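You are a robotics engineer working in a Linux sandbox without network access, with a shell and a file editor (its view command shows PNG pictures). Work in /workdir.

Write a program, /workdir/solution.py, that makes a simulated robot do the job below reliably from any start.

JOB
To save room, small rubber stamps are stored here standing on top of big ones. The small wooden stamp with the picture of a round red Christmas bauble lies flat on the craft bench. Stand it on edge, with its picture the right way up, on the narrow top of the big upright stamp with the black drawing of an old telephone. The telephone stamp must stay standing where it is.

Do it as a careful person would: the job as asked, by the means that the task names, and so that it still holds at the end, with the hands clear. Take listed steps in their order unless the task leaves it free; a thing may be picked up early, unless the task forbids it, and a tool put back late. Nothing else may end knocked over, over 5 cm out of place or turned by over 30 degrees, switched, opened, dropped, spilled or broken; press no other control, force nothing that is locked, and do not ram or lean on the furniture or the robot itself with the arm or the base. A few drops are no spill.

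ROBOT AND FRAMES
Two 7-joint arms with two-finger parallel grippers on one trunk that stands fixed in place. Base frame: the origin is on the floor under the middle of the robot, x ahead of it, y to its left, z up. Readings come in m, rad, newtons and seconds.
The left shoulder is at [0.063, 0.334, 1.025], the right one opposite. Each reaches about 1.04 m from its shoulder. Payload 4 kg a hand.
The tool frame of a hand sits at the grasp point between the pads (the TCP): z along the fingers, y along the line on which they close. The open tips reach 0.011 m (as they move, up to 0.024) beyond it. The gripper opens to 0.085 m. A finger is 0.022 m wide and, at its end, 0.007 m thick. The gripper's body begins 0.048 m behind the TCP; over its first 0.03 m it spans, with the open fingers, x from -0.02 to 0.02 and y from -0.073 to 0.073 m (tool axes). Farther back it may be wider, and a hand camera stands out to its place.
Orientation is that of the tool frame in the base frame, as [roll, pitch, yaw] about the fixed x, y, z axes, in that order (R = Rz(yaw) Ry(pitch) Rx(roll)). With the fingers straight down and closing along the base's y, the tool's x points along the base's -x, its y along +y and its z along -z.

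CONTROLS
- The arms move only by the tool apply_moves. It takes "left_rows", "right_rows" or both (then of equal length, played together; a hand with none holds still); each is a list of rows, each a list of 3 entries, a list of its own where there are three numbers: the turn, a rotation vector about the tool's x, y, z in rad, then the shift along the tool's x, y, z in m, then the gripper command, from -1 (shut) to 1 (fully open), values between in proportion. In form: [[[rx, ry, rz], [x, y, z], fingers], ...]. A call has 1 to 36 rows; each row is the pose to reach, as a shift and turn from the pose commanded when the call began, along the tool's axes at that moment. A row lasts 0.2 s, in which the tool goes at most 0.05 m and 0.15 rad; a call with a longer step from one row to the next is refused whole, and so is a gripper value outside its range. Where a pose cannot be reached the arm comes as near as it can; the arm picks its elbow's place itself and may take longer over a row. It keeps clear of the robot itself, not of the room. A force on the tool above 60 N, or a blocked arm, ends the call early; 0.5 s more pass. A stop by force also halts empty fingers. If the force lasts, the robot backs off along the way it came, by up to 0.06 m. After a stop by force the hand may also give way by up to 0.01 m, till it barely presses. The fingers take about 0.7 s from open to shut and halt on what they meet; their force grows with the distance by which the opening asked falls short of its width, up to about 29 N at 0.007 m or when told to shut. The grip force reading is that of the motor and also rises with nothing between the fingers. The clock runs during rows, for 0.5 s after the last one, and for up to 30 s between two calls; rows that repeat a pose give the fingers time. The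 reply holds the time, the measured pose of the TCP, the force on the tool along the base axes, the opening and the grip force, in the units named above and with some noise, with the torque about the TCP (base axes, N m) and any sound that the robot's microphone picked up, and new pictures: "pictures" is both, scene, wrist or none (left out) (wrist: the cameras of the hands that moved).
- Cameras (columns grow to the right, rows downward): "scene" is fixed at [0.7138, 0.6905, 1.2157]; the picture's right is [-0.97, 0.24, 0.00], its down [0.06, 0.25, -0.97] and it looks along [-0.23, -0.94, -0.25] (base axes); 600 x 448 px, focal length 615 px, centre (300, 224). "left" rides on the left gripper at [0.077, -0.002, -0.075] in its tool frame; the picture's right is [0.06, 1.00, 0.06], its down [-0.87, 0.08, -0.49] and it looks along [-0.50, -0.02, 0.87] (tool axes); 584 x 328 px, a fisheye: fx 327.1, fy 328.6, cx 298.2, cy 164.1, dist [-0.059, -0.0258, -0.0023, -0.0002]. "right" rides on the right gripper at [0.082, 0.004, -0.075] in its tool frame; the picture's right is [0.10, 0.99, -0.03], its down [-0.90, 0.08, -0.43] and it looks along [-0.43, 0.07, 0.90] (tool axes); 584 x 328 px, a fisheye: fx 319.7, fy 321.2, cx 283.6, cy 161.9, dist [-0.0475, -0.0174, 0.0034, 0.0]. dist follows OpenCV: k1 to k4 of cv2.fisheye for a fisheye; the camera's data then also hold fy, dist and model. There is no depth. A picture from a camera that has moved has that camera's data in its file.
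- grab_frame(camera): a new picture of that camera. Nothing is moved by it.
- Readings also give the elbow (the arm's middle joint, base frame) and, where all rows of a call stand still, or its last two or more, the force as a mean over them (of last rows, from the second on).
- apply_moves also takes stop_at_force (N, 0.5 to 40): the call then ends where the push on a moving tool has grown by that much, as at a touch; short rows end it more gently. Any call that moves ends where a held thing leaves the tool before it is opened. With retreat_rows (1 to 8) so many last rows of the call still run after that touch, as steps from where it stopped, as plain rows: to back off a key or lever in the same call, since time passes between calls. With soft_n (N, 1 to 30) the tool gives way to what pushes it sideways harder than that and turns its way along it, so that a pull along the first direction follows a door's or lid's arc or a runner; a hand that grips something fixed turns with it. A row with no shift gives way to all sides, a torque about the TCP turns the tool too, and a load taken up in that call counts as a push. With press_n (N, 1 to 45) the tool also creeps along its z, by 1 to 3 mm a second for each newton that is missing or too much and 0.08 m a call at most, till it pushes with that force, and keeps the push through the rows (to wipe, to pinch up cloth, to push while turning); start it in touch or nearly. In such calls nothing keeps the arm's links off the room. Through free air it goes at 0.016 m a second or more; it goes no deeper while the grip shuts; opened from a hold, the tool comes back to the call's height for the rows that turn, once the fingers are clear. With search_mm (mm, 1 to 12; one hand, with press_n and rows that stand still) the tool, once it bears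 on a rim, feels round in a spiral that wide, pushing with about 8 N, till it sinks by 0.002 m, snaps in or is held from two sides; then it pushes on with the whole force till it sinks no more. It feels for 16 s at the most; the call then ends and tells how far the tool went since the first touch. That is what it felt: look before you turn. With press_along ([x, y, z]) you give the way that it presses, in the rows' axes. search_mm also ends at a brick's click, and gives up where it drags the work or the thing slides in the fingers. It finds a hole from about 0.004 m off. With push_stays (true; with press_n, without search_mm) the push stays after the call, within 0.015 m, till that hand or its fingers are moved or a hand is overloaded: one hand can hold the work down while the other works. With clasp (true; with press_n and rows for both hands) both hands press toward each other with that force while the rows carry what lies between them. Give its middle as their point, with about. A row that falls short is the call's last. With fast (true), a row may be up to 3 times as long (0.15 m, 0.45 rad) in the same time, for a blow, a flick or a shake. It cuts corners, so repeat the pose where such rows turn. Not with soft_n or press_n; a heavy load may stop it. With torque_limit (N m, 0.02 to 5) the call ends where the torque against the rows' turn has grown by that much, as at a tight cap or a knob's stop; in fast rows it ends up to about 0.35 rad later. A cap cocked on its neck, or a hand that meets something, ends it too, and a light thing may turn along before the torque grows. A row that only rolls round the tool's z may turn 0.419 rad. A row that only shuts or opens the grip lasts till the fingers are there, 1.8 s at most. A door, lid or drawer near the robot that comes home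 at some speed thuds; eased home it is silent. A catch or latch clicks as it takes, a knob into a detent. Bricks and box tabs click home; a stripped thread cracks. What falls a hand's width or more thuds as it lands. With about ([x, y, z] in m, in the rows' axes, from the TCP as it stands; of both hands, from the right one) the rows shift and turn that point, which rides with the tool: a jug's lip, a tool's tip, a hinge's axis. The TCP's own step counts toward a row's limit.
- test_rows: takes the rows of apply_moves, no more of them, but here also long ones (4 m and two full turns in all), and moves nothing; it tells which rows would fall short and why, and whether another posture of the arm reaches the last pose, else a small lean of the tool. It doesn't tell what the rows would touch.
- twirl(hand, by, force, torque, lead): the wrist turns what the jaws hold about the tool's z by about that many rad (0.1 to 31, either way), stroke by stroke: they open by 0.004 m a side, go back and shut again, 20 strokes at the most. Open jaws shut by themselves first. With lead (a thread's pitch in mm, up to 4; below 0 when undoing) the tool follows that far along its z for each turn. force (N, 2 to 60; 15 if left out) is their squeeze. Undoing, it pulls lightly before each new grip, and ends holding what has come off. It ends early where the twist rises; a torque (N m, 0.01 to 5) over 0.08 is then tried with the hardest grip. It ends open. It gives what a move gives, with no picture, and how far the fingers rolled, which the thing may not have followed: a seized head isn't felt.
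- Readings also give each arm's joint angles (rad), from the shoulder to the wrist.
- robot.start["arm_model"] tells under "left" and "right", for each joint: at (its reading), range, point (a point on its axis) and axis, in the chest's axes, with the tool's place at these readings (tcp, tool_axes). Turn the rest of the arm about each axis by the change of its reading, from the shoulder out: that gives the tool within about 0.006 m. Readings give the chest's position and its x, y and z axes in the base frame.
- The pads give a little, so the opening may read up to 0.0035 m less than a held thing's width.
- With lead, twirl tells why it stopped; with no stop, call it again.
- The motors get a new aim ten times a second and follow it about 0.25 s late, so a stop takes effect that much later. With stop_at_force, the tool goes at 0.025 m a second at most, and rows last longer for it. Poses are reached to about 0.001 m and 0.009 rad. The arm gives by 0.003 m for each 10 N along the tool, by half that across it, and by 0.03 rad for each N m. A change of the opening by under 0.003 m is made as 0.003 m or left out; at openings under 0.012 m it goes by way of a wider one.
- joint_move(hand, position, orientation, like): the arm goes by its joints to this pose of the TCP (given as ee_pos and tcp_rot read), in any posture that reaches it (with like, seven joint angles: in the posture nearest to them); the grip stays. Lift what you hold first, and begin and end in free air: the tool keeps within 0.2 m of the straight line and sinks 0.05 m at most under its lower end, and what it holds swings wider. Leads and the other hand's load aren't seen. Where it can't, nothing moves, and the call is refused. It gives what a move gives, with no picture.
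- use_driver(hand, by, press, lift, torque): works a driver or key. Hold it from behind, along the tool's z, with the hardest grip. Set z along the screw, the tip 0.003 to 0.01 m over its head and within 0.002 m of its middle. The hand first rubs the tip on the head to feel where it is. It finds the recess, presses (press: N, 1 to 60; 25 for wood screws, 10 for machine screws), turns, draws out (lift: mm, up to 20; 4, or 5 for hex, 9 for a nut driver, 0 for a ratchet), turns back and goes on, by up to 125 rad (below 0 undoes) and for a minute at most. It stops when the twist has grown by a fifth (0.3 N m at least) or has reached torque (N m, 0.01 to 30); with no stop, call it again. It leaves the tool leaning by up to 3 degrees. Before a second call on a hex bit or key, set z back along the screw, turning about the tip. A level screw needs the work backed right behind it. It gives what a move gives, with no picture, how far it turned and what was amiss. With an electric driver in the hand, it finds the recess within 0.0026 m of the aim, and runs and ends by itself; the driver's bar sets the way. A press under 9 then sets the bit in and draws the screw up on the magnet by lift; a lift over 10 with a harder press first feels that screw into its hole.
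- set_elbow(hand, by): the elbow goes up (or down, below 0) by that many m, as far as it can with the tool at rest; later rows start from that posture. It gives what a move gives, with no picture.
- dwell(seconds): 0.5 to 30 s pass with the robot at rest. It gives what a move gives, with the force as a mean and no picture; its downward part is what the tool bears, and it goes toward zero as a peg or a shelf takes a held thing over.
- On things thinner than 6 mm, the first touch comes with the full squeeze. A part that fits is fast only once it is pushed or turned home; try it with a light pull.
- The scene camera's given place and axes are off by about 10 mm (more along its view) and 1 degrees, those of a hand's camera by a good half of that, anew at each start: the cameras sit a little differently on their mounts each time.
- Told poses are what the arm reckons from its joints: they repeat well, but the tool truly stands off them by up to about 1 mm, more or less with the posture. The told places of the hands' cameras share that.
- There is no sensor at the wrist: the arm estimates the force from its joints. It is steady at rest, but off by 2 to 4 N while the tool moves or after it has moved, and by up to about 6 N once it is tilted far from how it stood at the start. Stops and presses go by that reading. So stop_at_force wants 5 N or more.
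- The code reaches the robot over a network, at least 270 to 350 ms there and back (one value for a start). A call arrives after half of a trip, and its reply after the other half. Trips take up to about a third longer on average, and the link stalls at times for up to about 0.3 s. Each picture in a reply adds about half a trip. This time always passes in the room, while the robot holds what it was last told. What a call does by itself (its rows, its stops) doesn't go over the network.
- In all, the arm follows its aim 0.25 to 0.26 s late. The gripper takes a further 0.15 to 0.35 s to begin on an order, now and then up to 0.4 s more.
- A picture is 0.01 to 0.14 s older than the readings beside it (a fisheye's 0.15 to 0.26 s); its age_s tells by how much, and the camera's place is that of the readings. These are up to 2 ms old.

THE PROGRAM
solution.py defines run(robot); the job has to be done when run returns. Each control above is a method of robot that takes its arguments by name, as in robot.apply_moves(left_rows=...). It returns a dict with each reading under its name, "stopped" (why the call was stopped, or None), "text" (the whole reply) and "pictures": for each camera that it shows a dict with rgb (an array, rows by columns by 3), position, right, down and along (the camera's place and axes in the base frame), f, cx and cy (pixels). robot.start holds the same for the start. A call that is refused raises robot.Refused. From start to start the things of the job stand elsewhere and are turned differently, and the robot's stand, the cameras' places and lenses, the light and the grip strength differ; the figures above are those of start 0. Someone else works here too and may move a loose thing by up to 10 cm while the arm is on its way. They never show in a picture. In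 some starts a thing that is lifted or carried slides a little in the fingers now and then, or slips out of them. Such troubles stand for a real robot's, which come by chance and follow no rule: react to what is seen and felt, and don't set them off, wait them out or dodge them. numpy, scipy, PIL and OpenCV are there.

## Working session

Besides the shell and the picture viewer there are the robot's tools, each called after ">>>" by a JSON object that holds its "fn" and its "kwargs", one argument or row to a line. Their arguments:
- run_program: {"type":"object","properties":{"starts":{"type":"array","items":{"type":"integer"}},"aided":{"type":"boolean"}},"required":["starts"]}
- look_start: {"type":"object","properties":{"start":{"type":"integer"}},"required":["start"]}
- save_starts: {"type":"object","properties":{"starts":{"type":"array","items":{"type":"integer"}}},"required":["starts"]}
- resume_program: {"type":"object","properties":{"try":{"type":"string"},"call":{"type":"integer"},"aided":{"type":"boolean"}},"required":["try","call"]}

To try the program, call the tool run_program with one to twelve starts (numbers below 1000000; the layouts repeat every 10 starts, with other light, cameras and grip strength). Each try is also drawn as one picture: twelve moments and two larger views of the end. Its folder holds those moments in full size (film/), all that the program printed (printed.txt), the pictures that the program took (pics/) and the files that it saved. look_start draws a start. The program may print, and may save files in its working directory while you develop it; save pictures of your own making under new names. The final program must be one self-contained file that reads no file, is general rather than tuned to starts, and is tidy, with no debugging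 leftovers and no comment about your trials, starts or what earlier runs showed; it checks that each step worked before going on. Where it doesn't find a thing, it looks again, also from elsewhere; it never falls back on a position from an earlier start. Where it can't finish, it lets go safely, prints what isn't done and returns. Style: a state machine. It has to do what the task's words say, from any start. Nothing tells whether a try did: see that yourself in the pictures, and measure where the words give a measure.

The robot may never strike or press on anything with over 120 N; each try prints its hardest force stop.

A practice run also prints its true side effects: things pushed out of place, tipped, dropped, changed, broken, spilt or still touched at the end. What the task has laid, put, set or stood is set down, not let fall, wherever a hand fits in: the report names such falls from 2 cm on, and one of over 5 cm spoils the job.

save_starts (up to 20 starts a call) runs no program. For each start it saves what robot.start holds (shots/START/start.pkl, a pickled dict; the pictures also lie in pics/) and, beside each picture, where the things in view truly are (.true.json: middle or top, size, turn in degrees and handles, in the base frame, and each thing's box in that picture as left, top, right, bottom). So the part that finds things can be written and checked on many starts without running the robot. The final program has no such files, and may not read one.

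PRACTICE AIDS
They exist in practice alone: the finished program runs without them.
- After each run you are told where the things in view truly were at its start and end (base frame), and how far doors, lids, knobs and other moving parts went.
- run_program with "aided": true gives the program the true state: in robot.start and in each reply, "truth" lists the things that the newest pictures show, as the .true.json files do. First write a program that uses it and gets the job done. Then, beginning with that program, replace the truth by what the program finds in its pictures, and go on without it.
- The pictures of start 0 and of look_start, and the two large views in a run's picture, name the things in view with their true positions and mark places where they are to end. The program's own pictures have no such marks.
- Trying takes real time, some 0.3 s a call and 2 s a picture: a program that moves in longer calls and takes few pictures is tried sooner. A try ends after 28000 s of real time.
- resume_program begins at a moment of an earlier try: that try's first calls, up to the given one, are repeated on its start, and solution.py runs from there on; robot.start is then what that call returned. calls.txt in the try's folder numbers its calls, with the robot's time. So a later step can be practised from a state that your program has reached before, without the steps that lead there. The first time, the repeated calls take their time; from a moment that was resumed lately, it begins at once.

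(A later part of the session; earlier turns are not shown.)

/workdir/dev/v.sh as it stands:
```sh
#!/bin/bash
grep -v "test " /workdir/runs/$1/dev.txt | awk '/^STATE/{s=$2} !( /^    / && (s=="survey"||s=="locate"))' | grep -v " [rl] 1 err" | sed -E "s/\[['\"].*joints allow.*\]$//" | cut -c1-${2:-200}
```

```bash
cd /workdir/dev; ls; wc -l *.py ../solution.py; ./v.sh 009_start39 200 | grep -v "^    .*w 0.0[0-9]*  *$" | head -200
```

```text
a_head.py
b_kin.py
build.sh
c_cam.py
d_bench.py
dev.txt
devlib.py
e_block.py
f_picture.py
front.npy
g_plan.py
h_hand.py
i_job.py
k0.py
lint.py
mounts.pkl
near.pkl
stat.sh
t1.py
t10.py
t11.py
t12.py
t13.py
t14.py
t15.py
t2.py
t3.py
t4.py
t5.py
t6.py
t7.py
t8.py
t9.py
v.sh
worlds.pkl
x_collect.py
    63 a_head.py
    94 b_kin.py
   171 c_cam.py
   108 d_bench.py
    39 devlib.py
   193 e_block.py
   230 f_picture.py
   239 g_plan.py
   147 h_hand.py
   404 i_job.py
    20 k0.py
    15 lint.py
    15 t1.py
    44 t10.py
    16 t11.py
    14 t12.py
    12 t13.py
     4 t14.py
    18 t15.py
    23 t2.py
    11 t3.py
    15 t4.py
    20 t5.py
     8 t6.py
    13 t7.py
    27 t8.py
    17 t9.py
    47 x_collect.py
  1641 ../solution.py
  3668 total
STATE survey right cpu 0.6
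bench 0.8517 0.4045
tel [(0.3, [0.797, 0.02]), (0.29, [0.797, 0.021]), (0.23, [0.797, 0.02]), (0.19, [0.795, 0.019]), (0.07, [1.09, 0.203])]
bench 0.8521 0.3910
   [5] tel [0.7959 0.0229 0.8937] yaw 34.4 tilt 0.0 w 125.2 score 0.55 0.5000 [-1.9307 -1.5171  5.0999 -3.8428  5.1109  4.568 ]
bench 0.8514 0.3818
tel [(0.41, [0.797, 0.021]), (0.41, [0.797, 0.021]), (0.12, [0.797, 0.021]), (0.06, [1.028, -0.004]), (0.05, [0.787, 0.043])]
bench 0.8512 0.3881
   [12] tel [0.7959 0.0228 0.8933] yaw 34.4 tilt 0.0 w 125.4 score 0.53 0.7500 [-1.8579 -1.4007  5.0172 -3.7088  5.2277  3.5202]
STATE locate right cpu 47.3
  glimpse [12] bau [ 0.7848 -0.2179  0.8638] yaw -102.1 tilt 90.0 w 52.0 score 0.93
  located [14] bau [ 0.7859 -0.2192  0.8627] yaw -102.5 tilt 90.0 w 52.4 score 0.93
STATE plan right cpu 52.4
  plan right 29 2.6878 False [ 0.69   -0.18    0.8658] [ 0.334  -0.0738 -0.9397] [-0.0885  0.3304 -0.9397]
STATE approach right cpu 54.6
  resting 0.9400 [15] bau [ 0.7859 -0.2195  0.8624] yaw -102.4 tilt 90.0 w 52.4 score 0.97
STATE grasp right cpu 54.9
  resting 0.8300 [16] bau [ 0.7859 -0.2194  0.8627] yaw -102.4 tilt 90.0 w 52.4 score 0.97
STATE lift right cpu 55.1
  held [ 0.5  0.2 -1.1] [ 0.6 -0.1  0. ] [17] bau [ 0.7859 -0.2206  0.903 ] yaw -102.1 tilt 90.3 w 52.0 score 0.96
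STATE carry right cpu 55.3
STATE aim right cpu 55.3
  held [0.5 0.5 0. ] [-0.2  0.6 -0.1] [18] bau [ 0.6903 -0.1792  0.9037] yaw 14.7 tilt 89.3 w 52.0 score 0.97
  held [-0.1 -0.4 -0.1] [-0.   0.1 -0. ] [19] bau [ 0.6898 -0.1801  0.869 ] yaw 15.0 tilt 90.1 w 52.0 score 0.97
STATE lower right cpu 55.8
    169.0000 r 24 err [-0.3  0.1  7. ] 0.0070 F [-1.0, 1.5, -0.1] w 0.0520 stopped in row 21 (right hand): the force on the tool changed by as much as was asked; the commanded pose now lies on the row
  held [-0.1  0.1  0.2] [-0. -0. -0.] [20] bau [ 0.6896 -0.1799  0.8641] yaw 15.1 tilt 89.7 w 52.0 score 0.97
  touched True off [-0.0004  0.      0.0009]
STATE release right cpu 56.0
STATE check right cpu 56.1
  resting 0.9400 [21] bau [ 0.6893 -0.1802  0.8642] yaw 15.1 tilt 90.0 w 52.0 score 0.97
STATE plan right cpu 56.2
  plan left 49 1.6286 True [0.7973 0.0208 0.9638] [ 0.1678 -0.6205 -0.766 ] [ 0.433  -0.6319 -0.6428]
STATE survey left cpu 58.3
bench 0.8527 0.3681
tel [(0.52, [0.798, 0.017]), (0.52, [0.798, 0.016]), (0.16, [0.632, 0.365]), (0.16, [0.63, 0.331]), (0.15, [0.629, 0.318])]
bench 0.8531 0.3929
   [27] tel [0.798  0.0203 0.8932] yaw 34.0 tilt 0.0 w 126.4 score 0.52 1.0000 [ -0.9841   1.6748  -9.3538  13.6619 -13.9969  -1.0192]
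STATE locate left cpu 65.8
  glimpse [27] bau [ 0.6892 -0.1813  0.8655] yaw 14.9 tilt 90.0 w 52.0 score 0.94
  located [29] bau [ 0.6892 -0.1825  0.8642] yaw 14.8 tilt 90.0 w 52.0 score 0.91
STATE plan left cpu 72.1
  plan left 49 1.1286 True [0.7994 0.0182 0.964 ] [ 0.1642 -0.6215 -0.766 ] [ 0.4287 -0.6349 -0.6428]
STATE approach left cpu 74.2
    joint_move 247.9000 [ 0.68  0.88  0.83  0.65  1.91 -1.43 -2.05] [ 0.69  0.86  0.82  0.67  1.92 -1.43 -2.05] 0.0719 None
  resting 0.9400 [30] bau [ 0.6894 -0.1825  0.865 ] yaw 15.0 tilt 90.0 w 52.0 score 0.96
STATE grasp left cpu 74.5
  resting 0.9300 [31] bau [ 0.6896 -0.1827  0.8646] yaw 14.9 tilt 90.0 w 52.0 score 0.97
STATE lift left cpu 74.7
  held [-0.2  0.4  1.4] [0.4 1.7 0.2] [32] bau [ 0.6891 -0.1825  0.9034] yaw 14.9 tilt 91.6 w 52.0 score 0.94
STATE carry left cpu 75.0
    267.2000 l 23 err [-44.1 -85.  -41.1] 1.2210 F [0.0, 0.4, -0.5] w 0.0280 stopped in row 11 (left hand): the held thing left the tool; the commanded pose is now the measured one 
SETBACK stopped in row 11 (left hand): the held thing left the tool; the commanded pose is now the measured one [ 0.7209 -0.1091  0.955 ]
STATE recover left cpu 75.0
STATE survey left cpu 75.0
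bench 0.8510 0.3818
tel [(0.52, [0.798, 0.017]), (0.52, [0.798, 0.017]), (0.15, [0.635, 0.41]), (0.12, [0.798, 0.017]), (0.12, [0.634, 0.405])]
bench 0.8517 0.4069
   [38] tel [0.7984 0.0201 0.8923] yaw 33.8 tilt 0.0 w 126.5 score 0.52 1.0000 [ -0.7562   1.8757  -8.6882  13.4701 -13.9538   0.5643]
STATE locate left cpu 82.5
  glimpse [38] bau [ 0.8481 -0.1598  0.8637] yaw 106.9 tilt 90.0 w 52.0 score 0.73
  located [40] bau [ 0.8497 -0.1612  0.8611] yaw 106.7 tilt 90.0 w 52.0 score 0.77
STATE plan left cpu 91.9
  plan right 66 4.1489 False [ 0.69   -0.18    0.8612] [ 0.4789  0.1439 -0.866 ] [-0.1294  0.483  -0.866 ]
STATE survey right cpu 93.7
bench 0.8523 0.3888
tel [(0.18, [0.797, 0.02]), (0.18, [0.797, 0.02]), (0.13, [0.797, 0.02]), (0.13, [0.797, 0.02]), (0.09, [0.607, -0.003])]
bench 0.8521 0.3852
   [46] tel [0.7959 0.023  0.8936] yaw 34.4 tilt 0.0 w 125.9 score 0.56 0.5000 [-1.9238 -1.4568  4.6406 -3.6748  5.0785  4.4705]
bench 0.8520 0.3860
tel [(0.45, [0.797, 0.021]), (0.45, [0.797, 0.021]), (0.45, [0.797, 0.021]), (0.12, [0.797, 0.021]), (0.12, [0.797, 0.021])]
bench 0.8518 0.3931
   [53] tel [0.7961 0.0229 0.8939] yaw 34.4 tilt 0.0 w 125.6 score 0.54 0.8000 [-1.8527 -1.5296  4.6155 -3.5527  5.3911  3.7452]
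STATE locate right cpu 135.3
  glimpse [53] bau [ 0.8473 -0.1562  0.8628] yaw 107.2 tilt 90.0 w 52.0 score 0.77
  located [55] bau [ 0.8483 -0.1574  0.8623] yaw 106.9 tilt 90.0 w 52.0 score 0.81
STATE plan right cpu 143.4
  plan right 66 3.8579 False [ 0.69   -0.18    0.8613] [ 0.4784  0.1454 -0.866 ] [-0.1294  0.483  -0.866 ]
STATE approach right cpu 145.2
  resting 0.9300 [56] bau [ 0.8484 -0.1577  0.8638] yaw 106.8 tilt 90.0 w 52.0 score 0.81
STATE grasp right cpu 145.4
  resting 0.8600 [57] bau [ 0.8486 -0.1578  0.8635] yaw 106.5 tilt 90.0 w 52.0 score 0.76
STATE lift right cpu 145.6
  held [-0.5  0.3 -0.4] [ 0.7 -2.4  0.6] [58] bau [ 0.8483 -0.1587  0.9035] yaw 106.8 tilt 92.5 w 52.0 score 0.71
STATE carry right cpu 146.8
STATE aim right cpu 146.8
  held [ 0.1 -0.1  0.5] [-0.3  2.3 -0.4] [59] bau [ 0.6904 -0.1798  0.9029] yaw -165.1 tilt 87.7 w 52.0 score 0.73
  held [-0.3 -0.1  0.2] [-0.1 -0.5 -0.2] [60] bau [ 0.6891 -0.1799  0.8697] yaw -164.8 tilt 90.3 w 52.0 score 0.72
STATE lower right cpu 149.0
    492.9000 r 24 err [-0.4  0.   5.9] 0.0010 F [-2.9, 1.7, 1.9] w 0.0520 stopped in row 21 (right hand): the force on the tool changed by as much as was asked; the commanded pose now lies on the row'
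  held [-0.1  0.3 -0.4] [-0.4 -0.1 -0.5] [61] bau [ 0.6898 -0.1808  0.8639] yaw -164.6 tilt 90.4 w 52.0 score 0.73
  touched True off [-0.0002 -0.0008  0.0001]
STATE release right cpu 150.3
STATE check right cpu 150.3
  resting 0.9300 [62] bau [ 0.6893 -0.1803  0.8646] yaw -164.9 tilt 90.0 w 52.0 score 0.81
STATE plan right cpu 150.5
  plan left 14 1.7286 True [0.7975 0.0208 0.9645] [ 0.1996 -0.7396 -0.6428] [ 0.3629 -0.5305 -0.766 ]
STATE survey left cpu 152.4
bench 0.8539 0.3649
tel [(0.52, [0.797, 0.017]), (0.51, [0.797, 0.017]), (0.17, [0.632, 0.396]), (0.12, [0.796, 0.018]), (0.12, [0.796, 0.018])]
bench 0.8528 0.3977
   [68] tel [0.7977 0.0202 0.8931] yaw 34.0 tilt 0.0 w 126.7 score 0.50 1.0000 [ -0.8277   1.974   -9.3894  13.8865 -14.0335  -1.6531]
STATE locate left cpu 159.3
  glimpse [68] bau [ 0.6893 -0.1798  0.8661] yaw -164.5 tilt 90.0 w 52.0 score 0.81
  located [70] bau [ 0.6897 -0.1829  0.8606] yaw -165.1 tilt 90.0 w 52.0 score 0.80
STATE plan left cpu 166.2
  plan left 13 1.3633 True [0.7991 0.0181 0.964 ] [ 0.1648 -0.6213 -0.766 ] [ 0.4282 -0.6352 -0.6428]
STATE approach left cpu 167.9
    joint_move 579.3000 [ 0.58  0.83  0.42  0.65  2.24 -1.31 -2.12] [ 0.59  0.82  0.44  0.66  2.22 -1.33 -2.11] 0.0837 None
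  resting 0.9100 [71] bau [ 0.689  -0.1823  0.8642] yaw -164.9 tilt 90.0 w 52.0 score 0.81
STATE grasp left cpu 168.2
  resting 0.8900 [72] bau [ 0.6889 -0.1824  0.8638] yaw -164.7 tilt 90.0 w 52.0 score 0.76
STATE lift left cpu 168.3
  held [1.5 0.4 1.1] [-0.5  7.3 -0.3] [73] bau [ 0.689  -0.1834  0.9036] yaw -165.1 tilt 97.3 w 52.0 score 0.69
STATE carry left cpu 169.6
    598.5000 l 23 err [ -53.1 -108.   -51.9] 1.5150 F [-0.2, 0.4, 2.2] w 0.0085 stopped in row 8 (left hand): the held thing left the tool; the commanded pose is now the measured one 
SETBACK stopped in row 8 (left hand): the held thing left the tool; the commanded pose is now the measured one [ 0.7099 -0.1293  0.9436]
STATE recover left cpu 169.6
STATE locate left cpu 169.6
  glimpse [74] bau [ 0.744  -0.1513  0.8651] yaw 140.0 tilt 90.0 w 52.0 score 0.84
  located [76] bau [ 0.745  -0.1526  0.8622] yaw 139.6 tilt 90.0 w 52.0 score 0.78
STATE plan left cpu 174.2
  plan left 201 3.6378 False [0.75   0.18   0.8623] [ 0.3806 -0.3243 -0.866 ] [ 0.483   0.1294 -0.866 ]
STATE approach left cpu 175.9
    joint_move 631.6000 [ 0.35  0.83 -0.84  0.65  0.67  1.29 -0.13] [ 0.36  0.85 -0.81  0.63  0.65  1.28 -0.12] 0.0647 None
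  resting 0.9300 [77] bau [ 0.7447 -0.1516  0.8641] yaw 139.6 tilt 90.0 w 52.0 score 0.81
STATE grasp left cpu 176.2
  resting 0.8700 [78] bau [ 0.7445 -0.1517  0.8644] yaw 140.2 tilt 90.0 w 52.0 score 0.70
STATE lift left cpu 176.4
  held [ 1.   0.3 -0.3] [ 0.6 -1.  -0.4] [79] bau [ 0.7447 -0.1525  0.904 ] yaw 140.3 tilt 89.7 w 52.0 score 0.70
STATE carry left cpu 177.7
STATE aim left cpu 177.7
  held [0.3 0.2 0.1] [-0.3  1.8  0.5] [80] bau [0.7501 0.1804 0.905 ] yaw -165.4 tilt 89.8 w 52.0 score 0.73
  held [-0.6 -0.   0.6] [-0.3 -0.6 -0.1] [81] bau [0.7495 0.1802 0.8704] yaw -165.1 tilt 89.9 w 52.0 score 0.74
STATE lower left cpu 180.4
    672.3000 l 24 err [ 0.5 -0.3  5.5] 0.0040 F [-0.7, -1.8, 1.3] w 0.0560 stopped in row 22 (left hand): the force on the tool changed by as much as was asked; the commanded pose now lies on the row'
  held [ 0.7 -0.4 -0.1] [ 0.3  1.5 -0. ] [82] bau [0.7511 0.181  0.865 ] yaw -164.9 tilt 90.1 w 52.0 score 0.73
  touched True off [0.0011 0.001  0.0002]
STATE release left cpu 181.7
STATE check left cpu 181.7
  resting 0.9300 [83] bau [0.75   0.1802 0.8648] yaw -164.9 tilt 90.0 w 52.0 score 0.82
STATE plan left cpu 181.9
  plan left 14 1.2286 True [0.7991 0.0181 0.964 ] [ 0.1997 -0.7396 -0.6428] [ 0.3593 -0.533  -0.766 ]
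STATE approach left cpu 183.8
    joint_move 697.7000 [-0.08  0.86  0.42  0.71  1.95 -1.66 -1.55] [-0.07  0.85  0.43  0.73  1.95 -1.66 -1.54] 0.0802 None
  resting 0.8800 [84] bau [0.7495 0.1811 0.8642] yaw -164.8 tilt 90.0 w 52.0 score 0.82
STATE grasp left cpu 184.0
  resting 0.8900 [85] bau [0.7498 0.1809 0.8641] yaw -164.7 tilt 90.0 w 52.0 score 0.79
STATE lift left cpu 184.2
  held [-0.   0.3  1.6] [0.6 1.6 0.7] [86] bau [0.7489 0.18   0.9032] yaw -164.9 tilt 91.7 w 52.0 score 0.77
STATE carry left cpu 185.5
STATE aim left cpu 185.5
SETBACK the small stamp can't be made out between the fingers [0.7891 0.0318 0.9978]
STATE recover left cpu 186.7
STATE lift left cpu 186.7
SETBACK the small stamp can't be made out between the fingers [0.7893 0.032  1.0176]
STATE recover left cpu 188.0
STATE lift left cpu 188.0
SETBACK the small stamp can't be made out between the fingers [0.7894 0.0322 1.0307]
STATE recover left cpu 189.3
STATE put_back left cpu 189.3
    753.2000 l 35 err [0.4 0.4 7.7] 0.0020 F [-2.3, 0.8, 1.7] w 0.0520 stopped in row 34 (left hand): the force on the tool changed by as much as was asked; the commanded pose now lies on the row's li
    756.2000 l 16 err [0.  0.1 7.7] 0.0020 F [-2.5, 0.7, 1.9] w 0.0520 stopped in row 11 (left hand): the force on the tool changed by as much as was asked; the commanded pose now lies on the row's li
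    759.2000 l 16 err [-0.5  0.3  7.7] 0.0000 F [-1.1, -0.7, 2.5] w 0.0520 stopped in row 11 (left hand): the force on the tool changed by as much as was asked; the commanded pose now lies on the row'
STATE survey left cpu 189.3
bench 0.8519 0.3835
tel [(0.53, [0.797, 0.017]), (0.52, [0.797, 0.017]), (0.17, [0.633, 0.387]), (0.13, [0.797, 0.017]), (0.12, [0.797, 0.017])]
bench 0.8529 0.4196
   [95] tel [0.7979 0.0205 0.8936] yaw 34.0 tilt 0.0 w 126.5 score 0.53 1.0000 [ -0.9744   1.8363  -9.6597  13.6869 -14.3008  -1.3133]
STATE locate left cpu 195.8
  glimpse [95] bau [0.7485 0.1801 0.8639] yaw -165.4 tilt 90.0 w 52.0 score 0.79
  located [97] bau [0.7487 0.1807 0.8634] yaw -165.2 tilt 90.0 w 52.0 score 0.83
STATE plan left cpu 203.6
  plan left 13 1.2484 True [0.7993 0.0184 0.9644] [ 0.1643 -0.6214 -0.766 ] [ 0.4285 -0.635  -0.6428]
STATE approach left cpu 205.4
    joint_move 838.1000 [-0.01  0.83  0.42  0.65  2.13 -1.67 -1.65] [-0.    0.82  0.44  0.67  2.12 -1.68 -1.64] 0.1100 None
  resting 0.9200 [98] bau [0.749  0.1814 0.8649] yaw -165.1 tilt 90.0 w 52.0 score 0.83
STATE grasp left cpu 205.8
  resting 0.8900 [99] bau [0.749  0.1811 0.8648] yaw -164.9 tilt 90.0 w 52.0 score 0.74
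STATE lift left cpu 205.9
    852.4000 l 4 err [-0.8  0.  -0.2] 0.0000 F [-1.2, 1.4, -0.1] w 0.0405 stopped in row 4 (left hand): the held thing left the tool; the commanded pose is now the measured one 
SETBACK stopped in row 4 (left hand): the held thing left the tool; the commanded pose is now the measured one [0.7468 0.1881 0.9188]
STATE recover left cpu 205.9
STATE locate left cpu 206.0
  glimpse [100] bau [0.7481 0.1815 0.8651] yaw -164.8 tilt 90.0 w 52.0 score 0.84
  located [102] bau [0.7482 0.1812 0.8631] yaw -164.8 tilt 90.0 w 52.0 score 0.82
STATE plan left cpu 210.9
  plan left 13 1.2623 True [0.7993 0.0184 0.9644] [ 0.1686 -0.6203 -0.766 ] [ 0.4285 -0.635  -0.6428]
STATE approach left cpu 212.8
  resting 0.9200 [103] bau [0.748  0.1815 0.8644] yaw -165.0 tilt 90.0 w 52.0 score 0.82
STATE grasp left cpu 213.1
  resting 0.8900 [104] bau [0.7479 0.1813 0.8645] yaw -164.8 tilt 90.0 w 52.0 score 0.76
STATE lift left cpu 213.3
  held [-0.2  0.2  0.1] [ 1.1  0.7 -0. ] [105] bau [0.748  0.1815 0.9035] yaw -164.7 tilt 90.5 w 52.0 score 0.73
STATE carry left cpu 214.6
STATE aim left cpu 214.6
SETBACK the small stamp can't be made out between the fingers [0.7893 0.0323 0.9966]
STATE recover left cpu 216.0
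STATE lift left cpu 216.0
SETBACK the small stamp can't be made out between the fingers [0.7892 0.0322 1.0164]
```

```bash
cd /workdir/dev; cat i_job.py
```

```text
from h_hand import *  #DEV


# ---------------------------------------------------------------------------------------------
# The job, as a state machine: each state is a method that returns the next state
# ---------------------------------------------------------------------------------------------

# Views of the bench from afar: ahead of and inward from the shoulder (m), turn aside and tilt (degrees).
OVERVIEWS = (((0.66, 0.08, -20, 40), (0.68, 0.27, 0, 25), (0.70, 0.41, 30, 55)),
             ((0.62, 0.55, 25, 50), (0.80, 0.40, -20, 55), (0.55, 0.30, 0, 25), (0.72, -0.10, -10, 45)))
# Views of one thing from nearby: turn aside and tilt (degrees).
CLOSE_UPS = ((35, 60), (0, 35), (-35, 60))
SIDE_VIEWS = ((-65, 60), (65, 60))
HOVER = 0.006
MOST_SETBACKS = 30
MOST_PLANS = 40


class Job:
    def __init__(self, robot):
        self.robot = robot
        self.arms = {side: Arm(robot, side) for side in ("right", "left")}
        self.arm = self.arms["right"]
        self.surroundings = Surroundings()
        self.stamp = BAUBLE
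        self.old_views, self.new_views = [], []
        self.step = None
        self.trail = []                 # the tool's way since it took the stamp; empty while nothing is held
        self.tried = set()              # grasps that were tried on the stamp as it rests now
        self.telephone_doubted = False
        self.setbacks = self.plans = self.lifts = 0
        self.trouble = None

    def run(self):
        state = self.survey
        while state:
            STATE[0] = state.__name__; log("STATE", state.__name__, self.arm.side, "cpu %.1f" % time.process_time())  #DEV
            try:
                state = state()
            except (Hindered, self.robot.Refused) as reason:
                state = self.setback(str(reason), self.recover)

    def setback(self, reason, state, weight=1):
        """Counts a step that didn't work, and goes on with the given state unless there were too many."""
        print("Setback:", reason)
        log("SETBACK", reason, self.arm.pose.p)  #DEV
        self.trouble = reason
        self.setbacks += weight
        return state if self.setbacks <= MOST_SETBACKS else self.give_up

    # ----- looking -----

    @property
    def other_arm(self):
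        return next(arm for arm in self.arms.values() if arm is not self.arm)

    @property
    def telephone(self):
        return self.surroundings.telephone

    @property
    def level(self):
        """The bench's height or, until that is measured, the middle of the range searched for it."""
        return self.surroundings.bench.z if self.surroundings.bench else self.arm.shoulder[2] - 0.16

    def views_from(self, poses):
        """Pictures from those of the poses that the arm can get to."""
        for pose in poses:
            if self.arm.travel(self.surroundings, pose):
                yield self.arm.look()

    def overviews(self, group):
        arm, z = self.arm, self.level
        points = [np.append(arm.shoulder[:2] + (ahead, -inward * arm.outside), z) for ahead, inward, _, _ in group]
        return self.views_from(arm.viewpoint(point, *view[2:], 0.38, z + 0.22) for point, view in zip(points, group))

    def near_viewpoint(self, point, aside, tilt):
        for lowest in (0.14, 0.16, 0.18, 0.2, 0.22):
            pose = self.arm.viewpoint(point, aside, tilt, 0.2, self.level + lowest)
            if self.surroundings.gaps_along([pose], OPEN_HAND).min() > 0.03:
                break
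        return pose

    def close_ups(self, point, angles=CLOSE_UPS):
        return self.views_from(self.near_viewpoint(point, aside, tilt) for aside, tilt in angles)

    def two_views_of(self, stamp):
        """Two pictures, well apart, that show one of the stamp's large faces."""
        options = []
        for aside, tilt in product((-60, -30, 0, 30, 60), (30, 50, 62)):
            pose = self.near_viewpoint(stamp.pose.p, aside, tilt)
            eye = pose.outward(CAMERA)
            worth = min(plainness(stamp, eye, self.telephone), 0.6) - 0.002 * abs(aside) - 0.006 * abs(tilt - 50)
            options.append((pose, eye, worth + 2 * unit(stamp.pose.p - eye) @ pose.R @ SIGHT))
        a, b = max(combinations(options, 2),
                   key=lambda pair: pair[0][2] + pair[1][2] + 4 * min(norm(pair[0][1] - pair[1][1]), 0.08))
        return list(self.views_from(sorted((a[0], b[0]), key=self.arm.pose.angle_to)))

    def search_views(self):
        """The newest pictures, then more from ever farther round the small stamp's last known place."""
        yield from reversed(self.new_views)
        if self.stamp.pose:
            yield self.arm.look()
            yield from self.close_ups(np.append(self.stamp.pose.p[:2], self.level))
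        for group in OVERVIEWS:
            yield from self.overviews(group)
        yield from self.close_ups(self.telephone.pose.p + (0.04, 0, 0), SIDE_VIEWS)

    def rests_as_known(self):
        """Whether the small stamp is seen where it should rest; None if the camera can't tell from here."""
        view = self.arm.look()
        seen = fit_resting([view], self.stamp, self.telephone)
        log("  resting", round(float(plainness(self.stamp, view.pose.p, self.telephone)), 2), terr(seen))  #DEV
        if seen.score < GOOD_MATCH:
            return None if plainness(self.stamp, view.pose.p, self.telephone) < 0.35 else False
        before, self.stamp, self.surroundings.small = self.stamp.pose, seen, seen
        return bool(norm(seen.pose.p - before.p) < 0.007 and seen.pose.angle_to(before) < 0.12)

    def see_in_hand(self):
        """Measures how the stamp sits between the fingers; returns the picture."""
        view = self.arm.look()
        if not self.holds_stamp():
            raise Hindered("the small stamp is no longer held")
        seen = fit_held(view, self.stamp, self.step.held)
        if seen is None:
            raise Hindered("the small stamp can't be made out between the fingers")
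        d = view.tool.inverse() @ seen.pose; log("  held", np.round((d.p - self.step.held.p) * 1000, 1), np.degrees(rotvec(d.R @ self.step.held.R.T)).round(1), terr(seen))  #DEV
        self.stamp, self.step.held = seen, view.tool.inverse() @ seen.pose
        return view

    def confirm_telephone(self, view):
        """Whether the telephone stamp is seen under the held stamp; the target follows small corrections."""
        known = self.telephone
        seen = fit_telephone([view], known, [0.0015, 0.0015, 0.001, 0.008], [self.stamp])
        log("  tel now", np.round(known.pose.inward(seen.pose.p) * 1000, 1), terr(seen, "telephone stamp"))  #DEV
        if seen.score < 0.17 or norm(seen.pose.p - known.pose.p) > 0.004:
            return False
        self.step.target = seen.pose @ known.pose.inverse() @ self.step.target
        self.surroundings.telephone = seen
        return True

    def is_on_top(self):
        return bool(self.stamp.pose.p[2] > self.telephone.top[2])

    def is_in_place(self):
        """Whether the small stamp stands upright, and squarely enough, near the middle of the narrow top."""
        local = self.telephone.pose.inverse() @ self.stamp.pose
        off = np.abs(local.p - (self.telephone.half[2] + self.stamp.half[2]) * UP)
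        return local.R[2, 2] > 0.99 and abs(local.R[0, 0]) > 0.9 and np.all(off < (0.022, 0.0065, 0.008))

    def lose_track(self):
        """Until the small stamp is seen again, the hand keeps out of all the room over the telephone stamp."""
        half = np.array([self.telephone.half[0] + 0.01, 0.02, 0.03])
        self.surroundings.small = Stamp(half, (0, 0), Pose(self.telephone.top + half[2] * UP, self.telephone.pose.R))

    # ----- handling -----

    def holds_stamp(self):
        return abs(self.arm.opening + 0.0015 - self.step.width) < 0.005

    def gauge(self):
        """Takes the stamp's size as the middle one of three: as drawn, as seen and as felt across a long side."""
        if self.step.width > 0.04:
            seen = self.stamp.half[0] / BAUBLE.half[0]
            felt = seen * self.arm.opening / self.step.width
            self.stamp = replace(self.stamp, half=BAUBLE.half * np.median([1, seen, felt]))

    def destinations(self):
        if self.step.target:
            yield self.step
        yield from Planner(self.arms, self.arm, self.surroundings, self.stamp).set_downs(self.step)

    def withdraw(self):
        """Backs the open hand away, or raises it where the telephone stamp is behind it."""
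        here, spheres = self.arm.pose, hand_spheres(self.arm.opening)
        for goal in (self.arm.within_reach(before_grasp(here), 0.002), lifted(self.arm, here, 0.06)):
            path = spaced([here, goal], 0.012)
            gaps = self.surroundings.gaps_along(path, spheres)[0]
            if gaps.min() > min(0.005, gaps[0] - 0.001):
                return self.arm.follow(path)

    def let_go(self):
        self.trail = []
        self.arm.set_opening(self.step.width + PLAY)
        self.withdraw()

    def return_stamp(self):
        """Takes the held stamp back along the way it came and sets it down by touch."""
        arm = self.arm
        reached = np.argmin([norm(pose.p - arm.pose.p) + 0.1 * pose.angle_to(arm.pose) for pose in self.trail])
        arm.follow(self.trail[reached::-1], stop_at_force=15)
        for _ in range(3):
            if arm.pose.p[2] > self.trail[0].p[2] - LIFT + 0.004:
                arm.touch_down(arm.pose.p[2] - self.trail[0].p[2] + LIFT + 0.003)
        self.stamp = self.stamp.at(arm.pose @ self.step.held)
        self.let_go()

    # ----- states -----

    def survey(self):
        """Finds the bench and the telephone stamp with the working arm's camera, and corrects that camera."""
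        self.other_arm.park(self.surroundings)
        views = []
        for group in OVERVIEWS:
            views += self.overviews(group)
            if len(views) < 2:
                continue
            calibrate(views, self.level)
            z = bench_height(views, self.level, 0.12)
            telephone = z and find_telephone(views, z)
            if not telephone:
                continue
            self.surroundings.telephone = telephone
            self.surroundings.bench = self.surroundings.bench or Bench(views, z, [telephone])
            views += self.close_ups(telephone.top)
            calibrate(views, z)
            z = bench_height(views, z, 0.02) or z
            telephone = fit_telephone(views, telephone, [0.004, 0.004, 0.003, 0.03, 0.02])
            telephone = fit_telephone(views, telephone, [0.001, 0.001, 0.001, 0.01, 0.01])
            log("  ", terr(telephone, "telephone stamp"), telephone_look(views, telephone), self.arm.mount * 1000)  #DEV
            if telephone.score > 0.25 and telephone_look(views, telephone) > 0.55:
                self.surroundings.telephone, self.surroundings.bench = telephone, Bench(views, z, [telephone])
                self.old_views, self.new_views = self.old_views[-8:], views
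                return self.locate
        self.arm = self.other_arm
        return self.setback("the upright telephone stamp was not found", self.survey, weight=10)

    def locate(self):
        """Finds the small stamp, measures it from two sides and maps the free room on the bench."""
        def find(view):
            return find_bauble(view, self.stamp, self.telephone, self.level)

        for glimpse in filter(None, map(find, self.search_views())):
            log("  glimpse", terr(glimpse))  #DEV
            views = self.two_views_of(glimpse)
            glimpse = next(filter(None, map(find, reversed(views))), glimpse)
            found = fit_loose(views, glimpse, self.telephone, size_too=self.stamp.pose is None)
            log("  located", terr(found))  #DEV
            if found.score < GOOD_MATCH:
                continue
            if self.stamp.pose and norm(found.pose.p - self.stamp.pose.p) > 0.01:
                self.tried.clear()
            for view in self.new_views + views:
                view.usable[view.outline(found.pose.outward(1.2 * found.corners()))] = 0
            self.old_views, self.new_views = self.old_views + self.new_views + views, []
            self.stamp = self.surroundings.small = found
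            self.surroundings.bench = Bench(self.old_views, self.level, [self.telephone, found])
            return self.finish if self.is_in_place() else self.plan
        self.arm = self.other_arm
        return self.setback("the small stamp was not found", self.survey, weight=8)

    def plan(self):
        """Chooses the next grasp and set-down; an arm that takes over first measures everything itself."""
        self.plans += 1
        if self.plans > MOST_PLANS:
            return self.setback("the small stamp was taken up too often", self.give_up)
        planner = Planner(self.arms, self.arm, self.surroundings, self.stamp)
        step = next(planner.transfers(self.stamp.pose, self.is_on_top(), self.tried), None)
        if step is None:
            self.tried.clear()
            return self.setback("no way was found to take the small stamp and stand it up", self.locate, weight=8)
        st = step; log("  plan", st.side, st.grasp, st.cost, st.final, st.target.p, (self.stamp.pose @ st.held.inverse()).R[:, 2], (st.target @ st.held.inverse()).R[:, 2])  #DEV
        if step.side != self.arm.side:
            self.arm = self.other_arm
            return self.survey
        self.step = step
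        self.tried.add((step.side, step.grasp))
        return self.approach

    def approach(self):
        """Brings the open hand in front of the stamp and makes sure that it still rests there."""
        arm, step = self.arm, self.step
        arm.set_opening(step.width + PLAY)
        if not (arm.travel(self.surroundings, step.path[0], step.path) and arm.can_follow(step.path)):
            return self.setback("the arm can't follow the planned way", self.plan)
        if self.rests_as_known() is False:
            return self.setback("the small stamp has moved", self.locate)
        return self.grasp

    def grasp(self):
        arm, step = self.arm, self.step
        arm.follow(spaced([arm.pose, self.stamp.pose @ step.held.inverse()], 0.005), stop_at_force=10)
        if self.rests_as_known() is False:
            raise Hindered("the small stamp has moved")
        arm.set_opening(0.0)
        if not self.holds_stamp():
            raise Hindered("the fingers did not close on the small stamp")
        self.gauge()
        self.trail, self.lifts = [lifted(arm, arm.pose)], 0
        return self.lift

    def lift(self):
        self.lifts += 1
        self.arm.follow(spaced([self.arm.pose, lifted(self.arm, self.arm.pose, LIFT / self.lifts)], 0.012))
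        self.see_in_hand()
        return self.carry

    def carry(self):
        """Carries the stamp to just over its target, or over another if it now sits too differently for that."""
        arm = self.arm
        for step in self.destinations():
            for path in self.surroundings.carries(arm, step, arm.pose):
                if np.isfinite(arm.strain([arm.joints], path)[0]) and arm.can_follow(path):
                    self.step, self.trail = step, self.trail + path
                    arm.follow(spaced(path, 0.02))
                    return self.aim
        return self.setback("there is no way to set the small stamp down as it is held", self.put_back)

    def aim(self):
        """Lines the stamp up closely over its target, by sight."""
        arm, step = self.arm, self.step
        view = self.see_in_hand()
        if step.final:
            # A doubt is settled by one new survey, which then counts for more than this single picture.
            self.telephone_doubted = not (self.confirm_telephone(view) or self.telephone_doubted)
            if self.telephone_doubted:
                return self.setback("the telephone stamp is not seen where it was", self.put_back)
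        over = step.target.shifted(HOVER * UP)
        for within in (0.0015, 0.0015, 0.002, 0.0025, 0.003):
            arm.follow(spaced([arm.pose, over @ step.held.inverse()], 0.004, 0.04), stop_at_force=10)
            self.see_in_hand()
            within *= 1 if step.final else 2
            if norm(self.stamp.pose.p - over.p) < within and self.stamp.pose.angle_to(over) < 16 * within:
                return self.lower
        raise Hindered("the small stamp could not be lined up over its place")

    def lower(self):
        """Lowers the stamp until it bears, and makes sure that it bears on its place."""
        target, within = self.step.target, 0.004 if self.step.final else 0.008
        for deepest, highest in ((0.006, 0.003), (0.01, 0.006)):
            touched = self.arm.touch_down(self.stamp.pose.p[2] - target.p[2] + deepest)
            self.see_in_hand()
            off = self.stamp.pose.p - target.p
            log("  touched", touched, "off", off)  #DEV
            if norm(off[:2]) > within or self.stamp.pose.angle_to(target) > 20 * within:
                break
            if touched and off[2] < highest:
                return self.release
        raise Hindered("the small stamp did not come to bear on its place")

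    def release(self):
        self.stamp = self.stamp.at(Pose(self.stamp.pose.p, self.step.target.R))
        self.arm.set_opening(self.step.width + 0.006)
        self.let_go()
        self.tried.clear()
        return self.check

    def check(self):
        """Looks whether the stamp stayed as it was set down."""
        if self.rests_as_known():
            return self.finish if self.is_in_place() else self.plan
        if self.step.final:
            self.lose_track()
        return self.locate

    def finish(self):
        """Takes the hand well clear and looks once more."""
        arm = self.arm
        arm.travel(self.surroundings, arm.within_reach(arm.pose.shifted(0.01 * UP - 0.08 * arm.pose.R[:, 2])))
        if self.rests_as_known() is False:
            self.lose_track()
            return self.setback("the small stamp did not stay on the telephone stamp", self.survey)
        print("Done: the bauble stamp stands upright on the telephone stamp.")

    def put_back(self):
        self.return_stamp()
        self.lose_track()
        return self.survey

    def recover(self):
        """Goes on after a move that went wrong: with the stamp if it is still held, else by looking for it."""
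        arm, was_held = self.arm, bool(self.trail)
        if was_held and arm.grip == -1:
            arm.set_opening(0.0)
            if arm.opening > self.stamp.half[1]:
                if self.step.target and not self.step.final:
                    self.surroundings.bench.mark_taken(self.step.target.p)
                    self.step.target = None
                return self.lift if self.lifts < 3 and self.holds_stamp() else self.put_back
        if was_held:
            self.stamp, self.trail = self.stamp.at(arm.pose @ self.step.held), []
            self.tried.clear()
            self.lose_track()
        with suppress(Hindered):
            if self.step and arm.pose.p[2] < self.level + 0.18:
                self.let_go()
        near_telephone = was_held and self.telephone.distance(self.stamp.pose.p) < 0.1
        return self.survey if near_telephone or not self.old_views else self.locate

    def give_up(self):
        """Lets go safely and tells what is left undone."""
        with suppress(Hindered, self.robot.Refused):
            if self.trail and self.arm.opening > self.stamp.half[1]:
                self.return_stamp()
            elif self.step and self.arm.pose.p[2] < self.level + 0.18:
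                self.let_go()
        print(f"Not done: the bauble stamp was not stood on the telephone stamp ({self.trouble}).")


def run(robot):
    try: Job(robot).run()  #DEV
    finally: pickle.dump((robot.start, REC), open("rec.pkl", "wb"))  #DEV
    return  #DEV
    Job(robot).run()
```

```bash
cd /workdir/dev; ./v.sh 009_start39 200 | grep -v "^    .*w 0.0[0-9]*  *$" | tail -n +200 | grep -v "^bench\|^STATE recover\|^STATE lift" | cut -c1-170
```

```text
SETBACK the small stamp can't be made out between the fingers [0.7892 0.0322 1.0164]
SETBACK the small stamp can't be made out between the fingers [0.7894 0.0323 1.0292]
STATE put_back left cpu 218.7
STATE survey left cpu 218.7
tel [(0.53, [0.798, 0.017]), (0.52, [0.798, 0.017]), (0.15, [0.635, 0.414]), (0.13, [0.634, 0.41]), (0.12, [0.798, 0.017])]
   [114] tel [0.7986 0.0204 0.892 ] yaw 34.1 tilt 0.0 w 126.6 score 0.52 1.0000 [ -1.1341   1.5543  -9.2494  13.1832 -14.0383  -0.3834]
STATE locate left cpu 225.7
  glimpse [114] bau [0.748  0.1805 0.8635] yaw -165.3 tilt 90.0 w 52.0 score 0.78
  located [116] bau [0.7482 0.1808 0.8627] yaw -165.3 tilt 90.0 w 52.0 score 0.84
STATE plan left cpu 232.3
  plan left 14 1.2286 True [0.8    0.0184 0.9628] [ 0.1948 -0.7409 -0.6428] [ 0.3602 -0.5324 -0.766 ]
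STATE approach left cpu 234.2
  resting 0.8800 [117] bau [0.7478 0.1815 0.8644] yaw -165.1 tilt 90.0 w 52.0 score 0.82
STATE grasp left cpu 234.4
  resting 0.8800 [118] bau [0.7475 0.1812 0.8642] yaw -165.1 tilt 90.0 w 52.0 score 0.79
  held [ 0.6  0.1 -0.2] [ 0.3 -1.7  0.3] [119] bau [0.7481 0.181  0.9046] yaw -165.2 tilt 88.3 w 52.0 score 0.77
STATE carry left cpu 236.0
STATE aim left cpu 236.1
SETBACK the small stamp can't be made out between the fingers [0.7915 0.0299 0.9964]
SETBACK the small stamp can't be made out between the fingers [0.7905 0.03   1.016 ]
SETBACK the small stamp can't be made out between the fingers [0.7905 0.0299 1.0294]
STATE put_back left cpu 239.9
    1060.3000 l 35 err [-0.9 -0.1  7.8] 0.0010 F [-0.4, 0.9, 2.0] w 0.0520 stopped in row 34 (left hand): the force on the tool changed by as much as was asked; the comma
    1063.5000 l 16 err [0.3 0.  7.7] 0.0000 F [-0.4, 1.0, 2.4] w 0.0520 stopped in row 12 (left hand): the force on the tool changed by as much as was asked; the commande
    1066.5000 l 16 err [0.2 0.  7.7] 0.0000 F [-0.4, 0.9, 2.4] w 0.0520 stopped in row 11 (left hand): the force on the tool changed by as much as was asked; the commande
STATE survey left cpu 240.0
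tel [(0.53, [0.797, 0.017]), (0.53, [0.797, 0.017]), (0.13, [0.796, 0.017]), (0.13, [0.626, 0.268]), (0.12, [0.796, 0.017])]
   [128] tel [0.7981 0.0204 0.8933] yaw 34.1 tilt 0.0 w 126.3 score 0.53 1.0000 [ -0.9857   1.719   -9.4823  13.6021 -14.1146  -1.451 ]
STATE locate left cpu 247.1
  glimpse [128] bau [0.7487 0.1767 0.8639] yaw -165.3 tilt 90.0 w 52.0 score 0.78
  located [130] bau [0.749  0.1773 0.8633] yaw -165.0 tilt 90.0 w 52.0 score 0.82
STATE plan left cpu 256.6
  plan left 12 1.3165 True [0.7995 0.0183 0.9641] [ 0.129  -0.4831 -0.866 ] [ 0.4851 -0.7174 -0.5   ]
STATE approach left cpu 258.5
    joint_move 1145.3000 [ 0.09  0.78  0.43  0.65  2.31 -1.68 -1.73] [ 0.11  0.77  0.5   0.66  2.26 -1.7  -1.72] 0.1406 None
  resting 0.9300 [131] bau [0.7493 0.1775 0.8639] yaw -165.2 tilt 90.0 w 52.0 score 0.83
STATE grasp left cpu 258.8
  resting 0.8700 [132] bau [0.7491 0.1775 0.864 ] yaw -165.4 tilt 90.0 w 52.0 score 0.71
  held [ 0.7 -0.   0.9] [0.4 2.8 0.1] [133] bau [0.7496 0.1765 0.9041] yaw -164.9 tilt 92.8 w 52.0 score 0.69
STATE carry left cpu 260.2
STATE aim left cpu 260.3
SETBACK the small stamp can't be made out between the fingers [0.7897 0.0327 0.9941]
SETBACK the small stamp can't be made out between the fingers [0.7892 0.0322 1.0141]
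SETBACK the small stamp can't be made out between the fingers [0.7892 0.0327 1.027 ]
STATE put_back left cpu 264.5
    1201.2000 l 35 err [0.7 0.2 7.9] 0.0010 F [-0.3, 2.1, 3.4] w 0.0520 stopped in row 33 (left hand): the force on the tool changed by as much as was asked; the commande
    1204.4000 l 16 err [0.  0.4 7.8] 0.0020 F [0.4, 1.2, 3.4] w 0.0520 stopped in row 11 (left hand): the force on the tool changed by as much as was asked; the commanded
    1207.5000 l 16 err [0.1 0.2 7.8] 0.0030 F [0.6, 1.0, 3.0] w 0.0520 stopped in row 11 (left hand): the force on the tool changed by as much as was asked; the commanded
STATE survey left cpu 264.5
tel [(0.53, [0.797, 0.017]), (0.53, [0.797, 0.017]), (0.15, [0.634, 0.413]), (0.13, [0.797, 0.017]), (0.12, [0.797, 0.017])]
   [142] tel [0.7981 0.0195 0.8925] yaw 34.0 tilt 0.0 w 126.9 score 0.50 1.0000 [ -0.8182   1.5958  -9.3336  14.1065 -13.3326   0.8611]
STATE locate left cpu 271.8
  glimpse [142] bau [0.7495 0.1714 0.8633] yaw -165.4 tilt 90.0 w 52.0 score 0.81
  located [144] bau [0.7496 0.1723 0.864 ] yaw -164.9 tilt 90.0 w 52.0 score 0.82
STATE plan left cpu 280.8
  plan left 60 1.4208 True [0.7995 0.0175 0.9634] [ 0.1301 -0.4828 -0.866 ] [ 0.4838 -0.7183 -0.5   ]
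STATE approach left cpu 282.7
  resting 0.5400 [145] bau [0.7487 0.1749 0.864 ] yaw -165.4 tilt 90.0 w 52.0 score 0.77
STATE grasp left cpu 283.0
  resting 0.2400 [146] bau [0.7502 0.1711 0.8626] yaw -164.9 tilt 90.0 w 52.0 score 0.41
  held [-3.   0.5  2.8] [-0.2  1.1  0.2] [147] bau [0.7494 0.171  0.903 ] yaw -165.1 tilt 88.9 w 52.0 score 0.31
STATE carry left cpu 284.3
STATE aim left cpu 284.4
  held [-0.1 -0.  -0. ] [ 0.   0.1 -0.1] [148] bau [0.798  0.0192 0.9877] yaw 34.0 tilt 0.3 w 52.0 score 0.35
  tel now [-0.3 -0.4  0.1] [148] tel [0.7981 0.019  0.8926] yaw 34.0 tilt 0.0 w 126.9 score 0.18
  held [-0. -0. -0.] [ 0.  -0.2 -0. ] [149] bau [0.7979 0.0196 0.9698] yaw 34.0 tilt 0.4 w 52.0 score 0.32
STATE lower left cpu 286.7
    1313.0000 l 25 err [ 0.3 -0.2  6.5] 0.0100 F [-1.4, 0.2, 1.9] w 0.0520 stopped in row 24 (left hand): the force on the tool changed by as much as was asked; the comma
  held [-0.5  0.   0.1] [-0.1 -0.   0. ] [150] bau [0.7984 0.0197 0.9638] yaw 34.0 tilt 0.2 w 52.0 score 0.33
  touched True off [0.0003 0.0007 0.0003]
STATE release left cpu 287.7
STATE check left cpu 287.7
  resting 0.4000 [151] bau [0.7978 0.0192 0.9636] yaw 33.8 tilt 0.0 w 52.0 score 0.25
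STATE locate left cpu 287.9
SETBACK the small stamp was not found [ 0.5384 -0.4709  1.204 ]
STATE survey right cpu 306.6
tel [(0.12, [0.797, 0.02]), (0.12, [0.795, 0.023]), (0.11, [0.611, 0.005]), (0.09, [0.608, -0.01]), (0.06, [1.033, 0.021])]
tel [(0.13, [0.797, 0.021]), (0.09, [0.797, 0.021]), (0.08, [1.032, -0.167]), (0.06, [0.623, 0.263]), (0.06, [0.623, 0.253])]
SETBACK the upright telephone stamp was not found [0.5396 0.4706 1.2024]
STATE give_up left cpu 318.1
```

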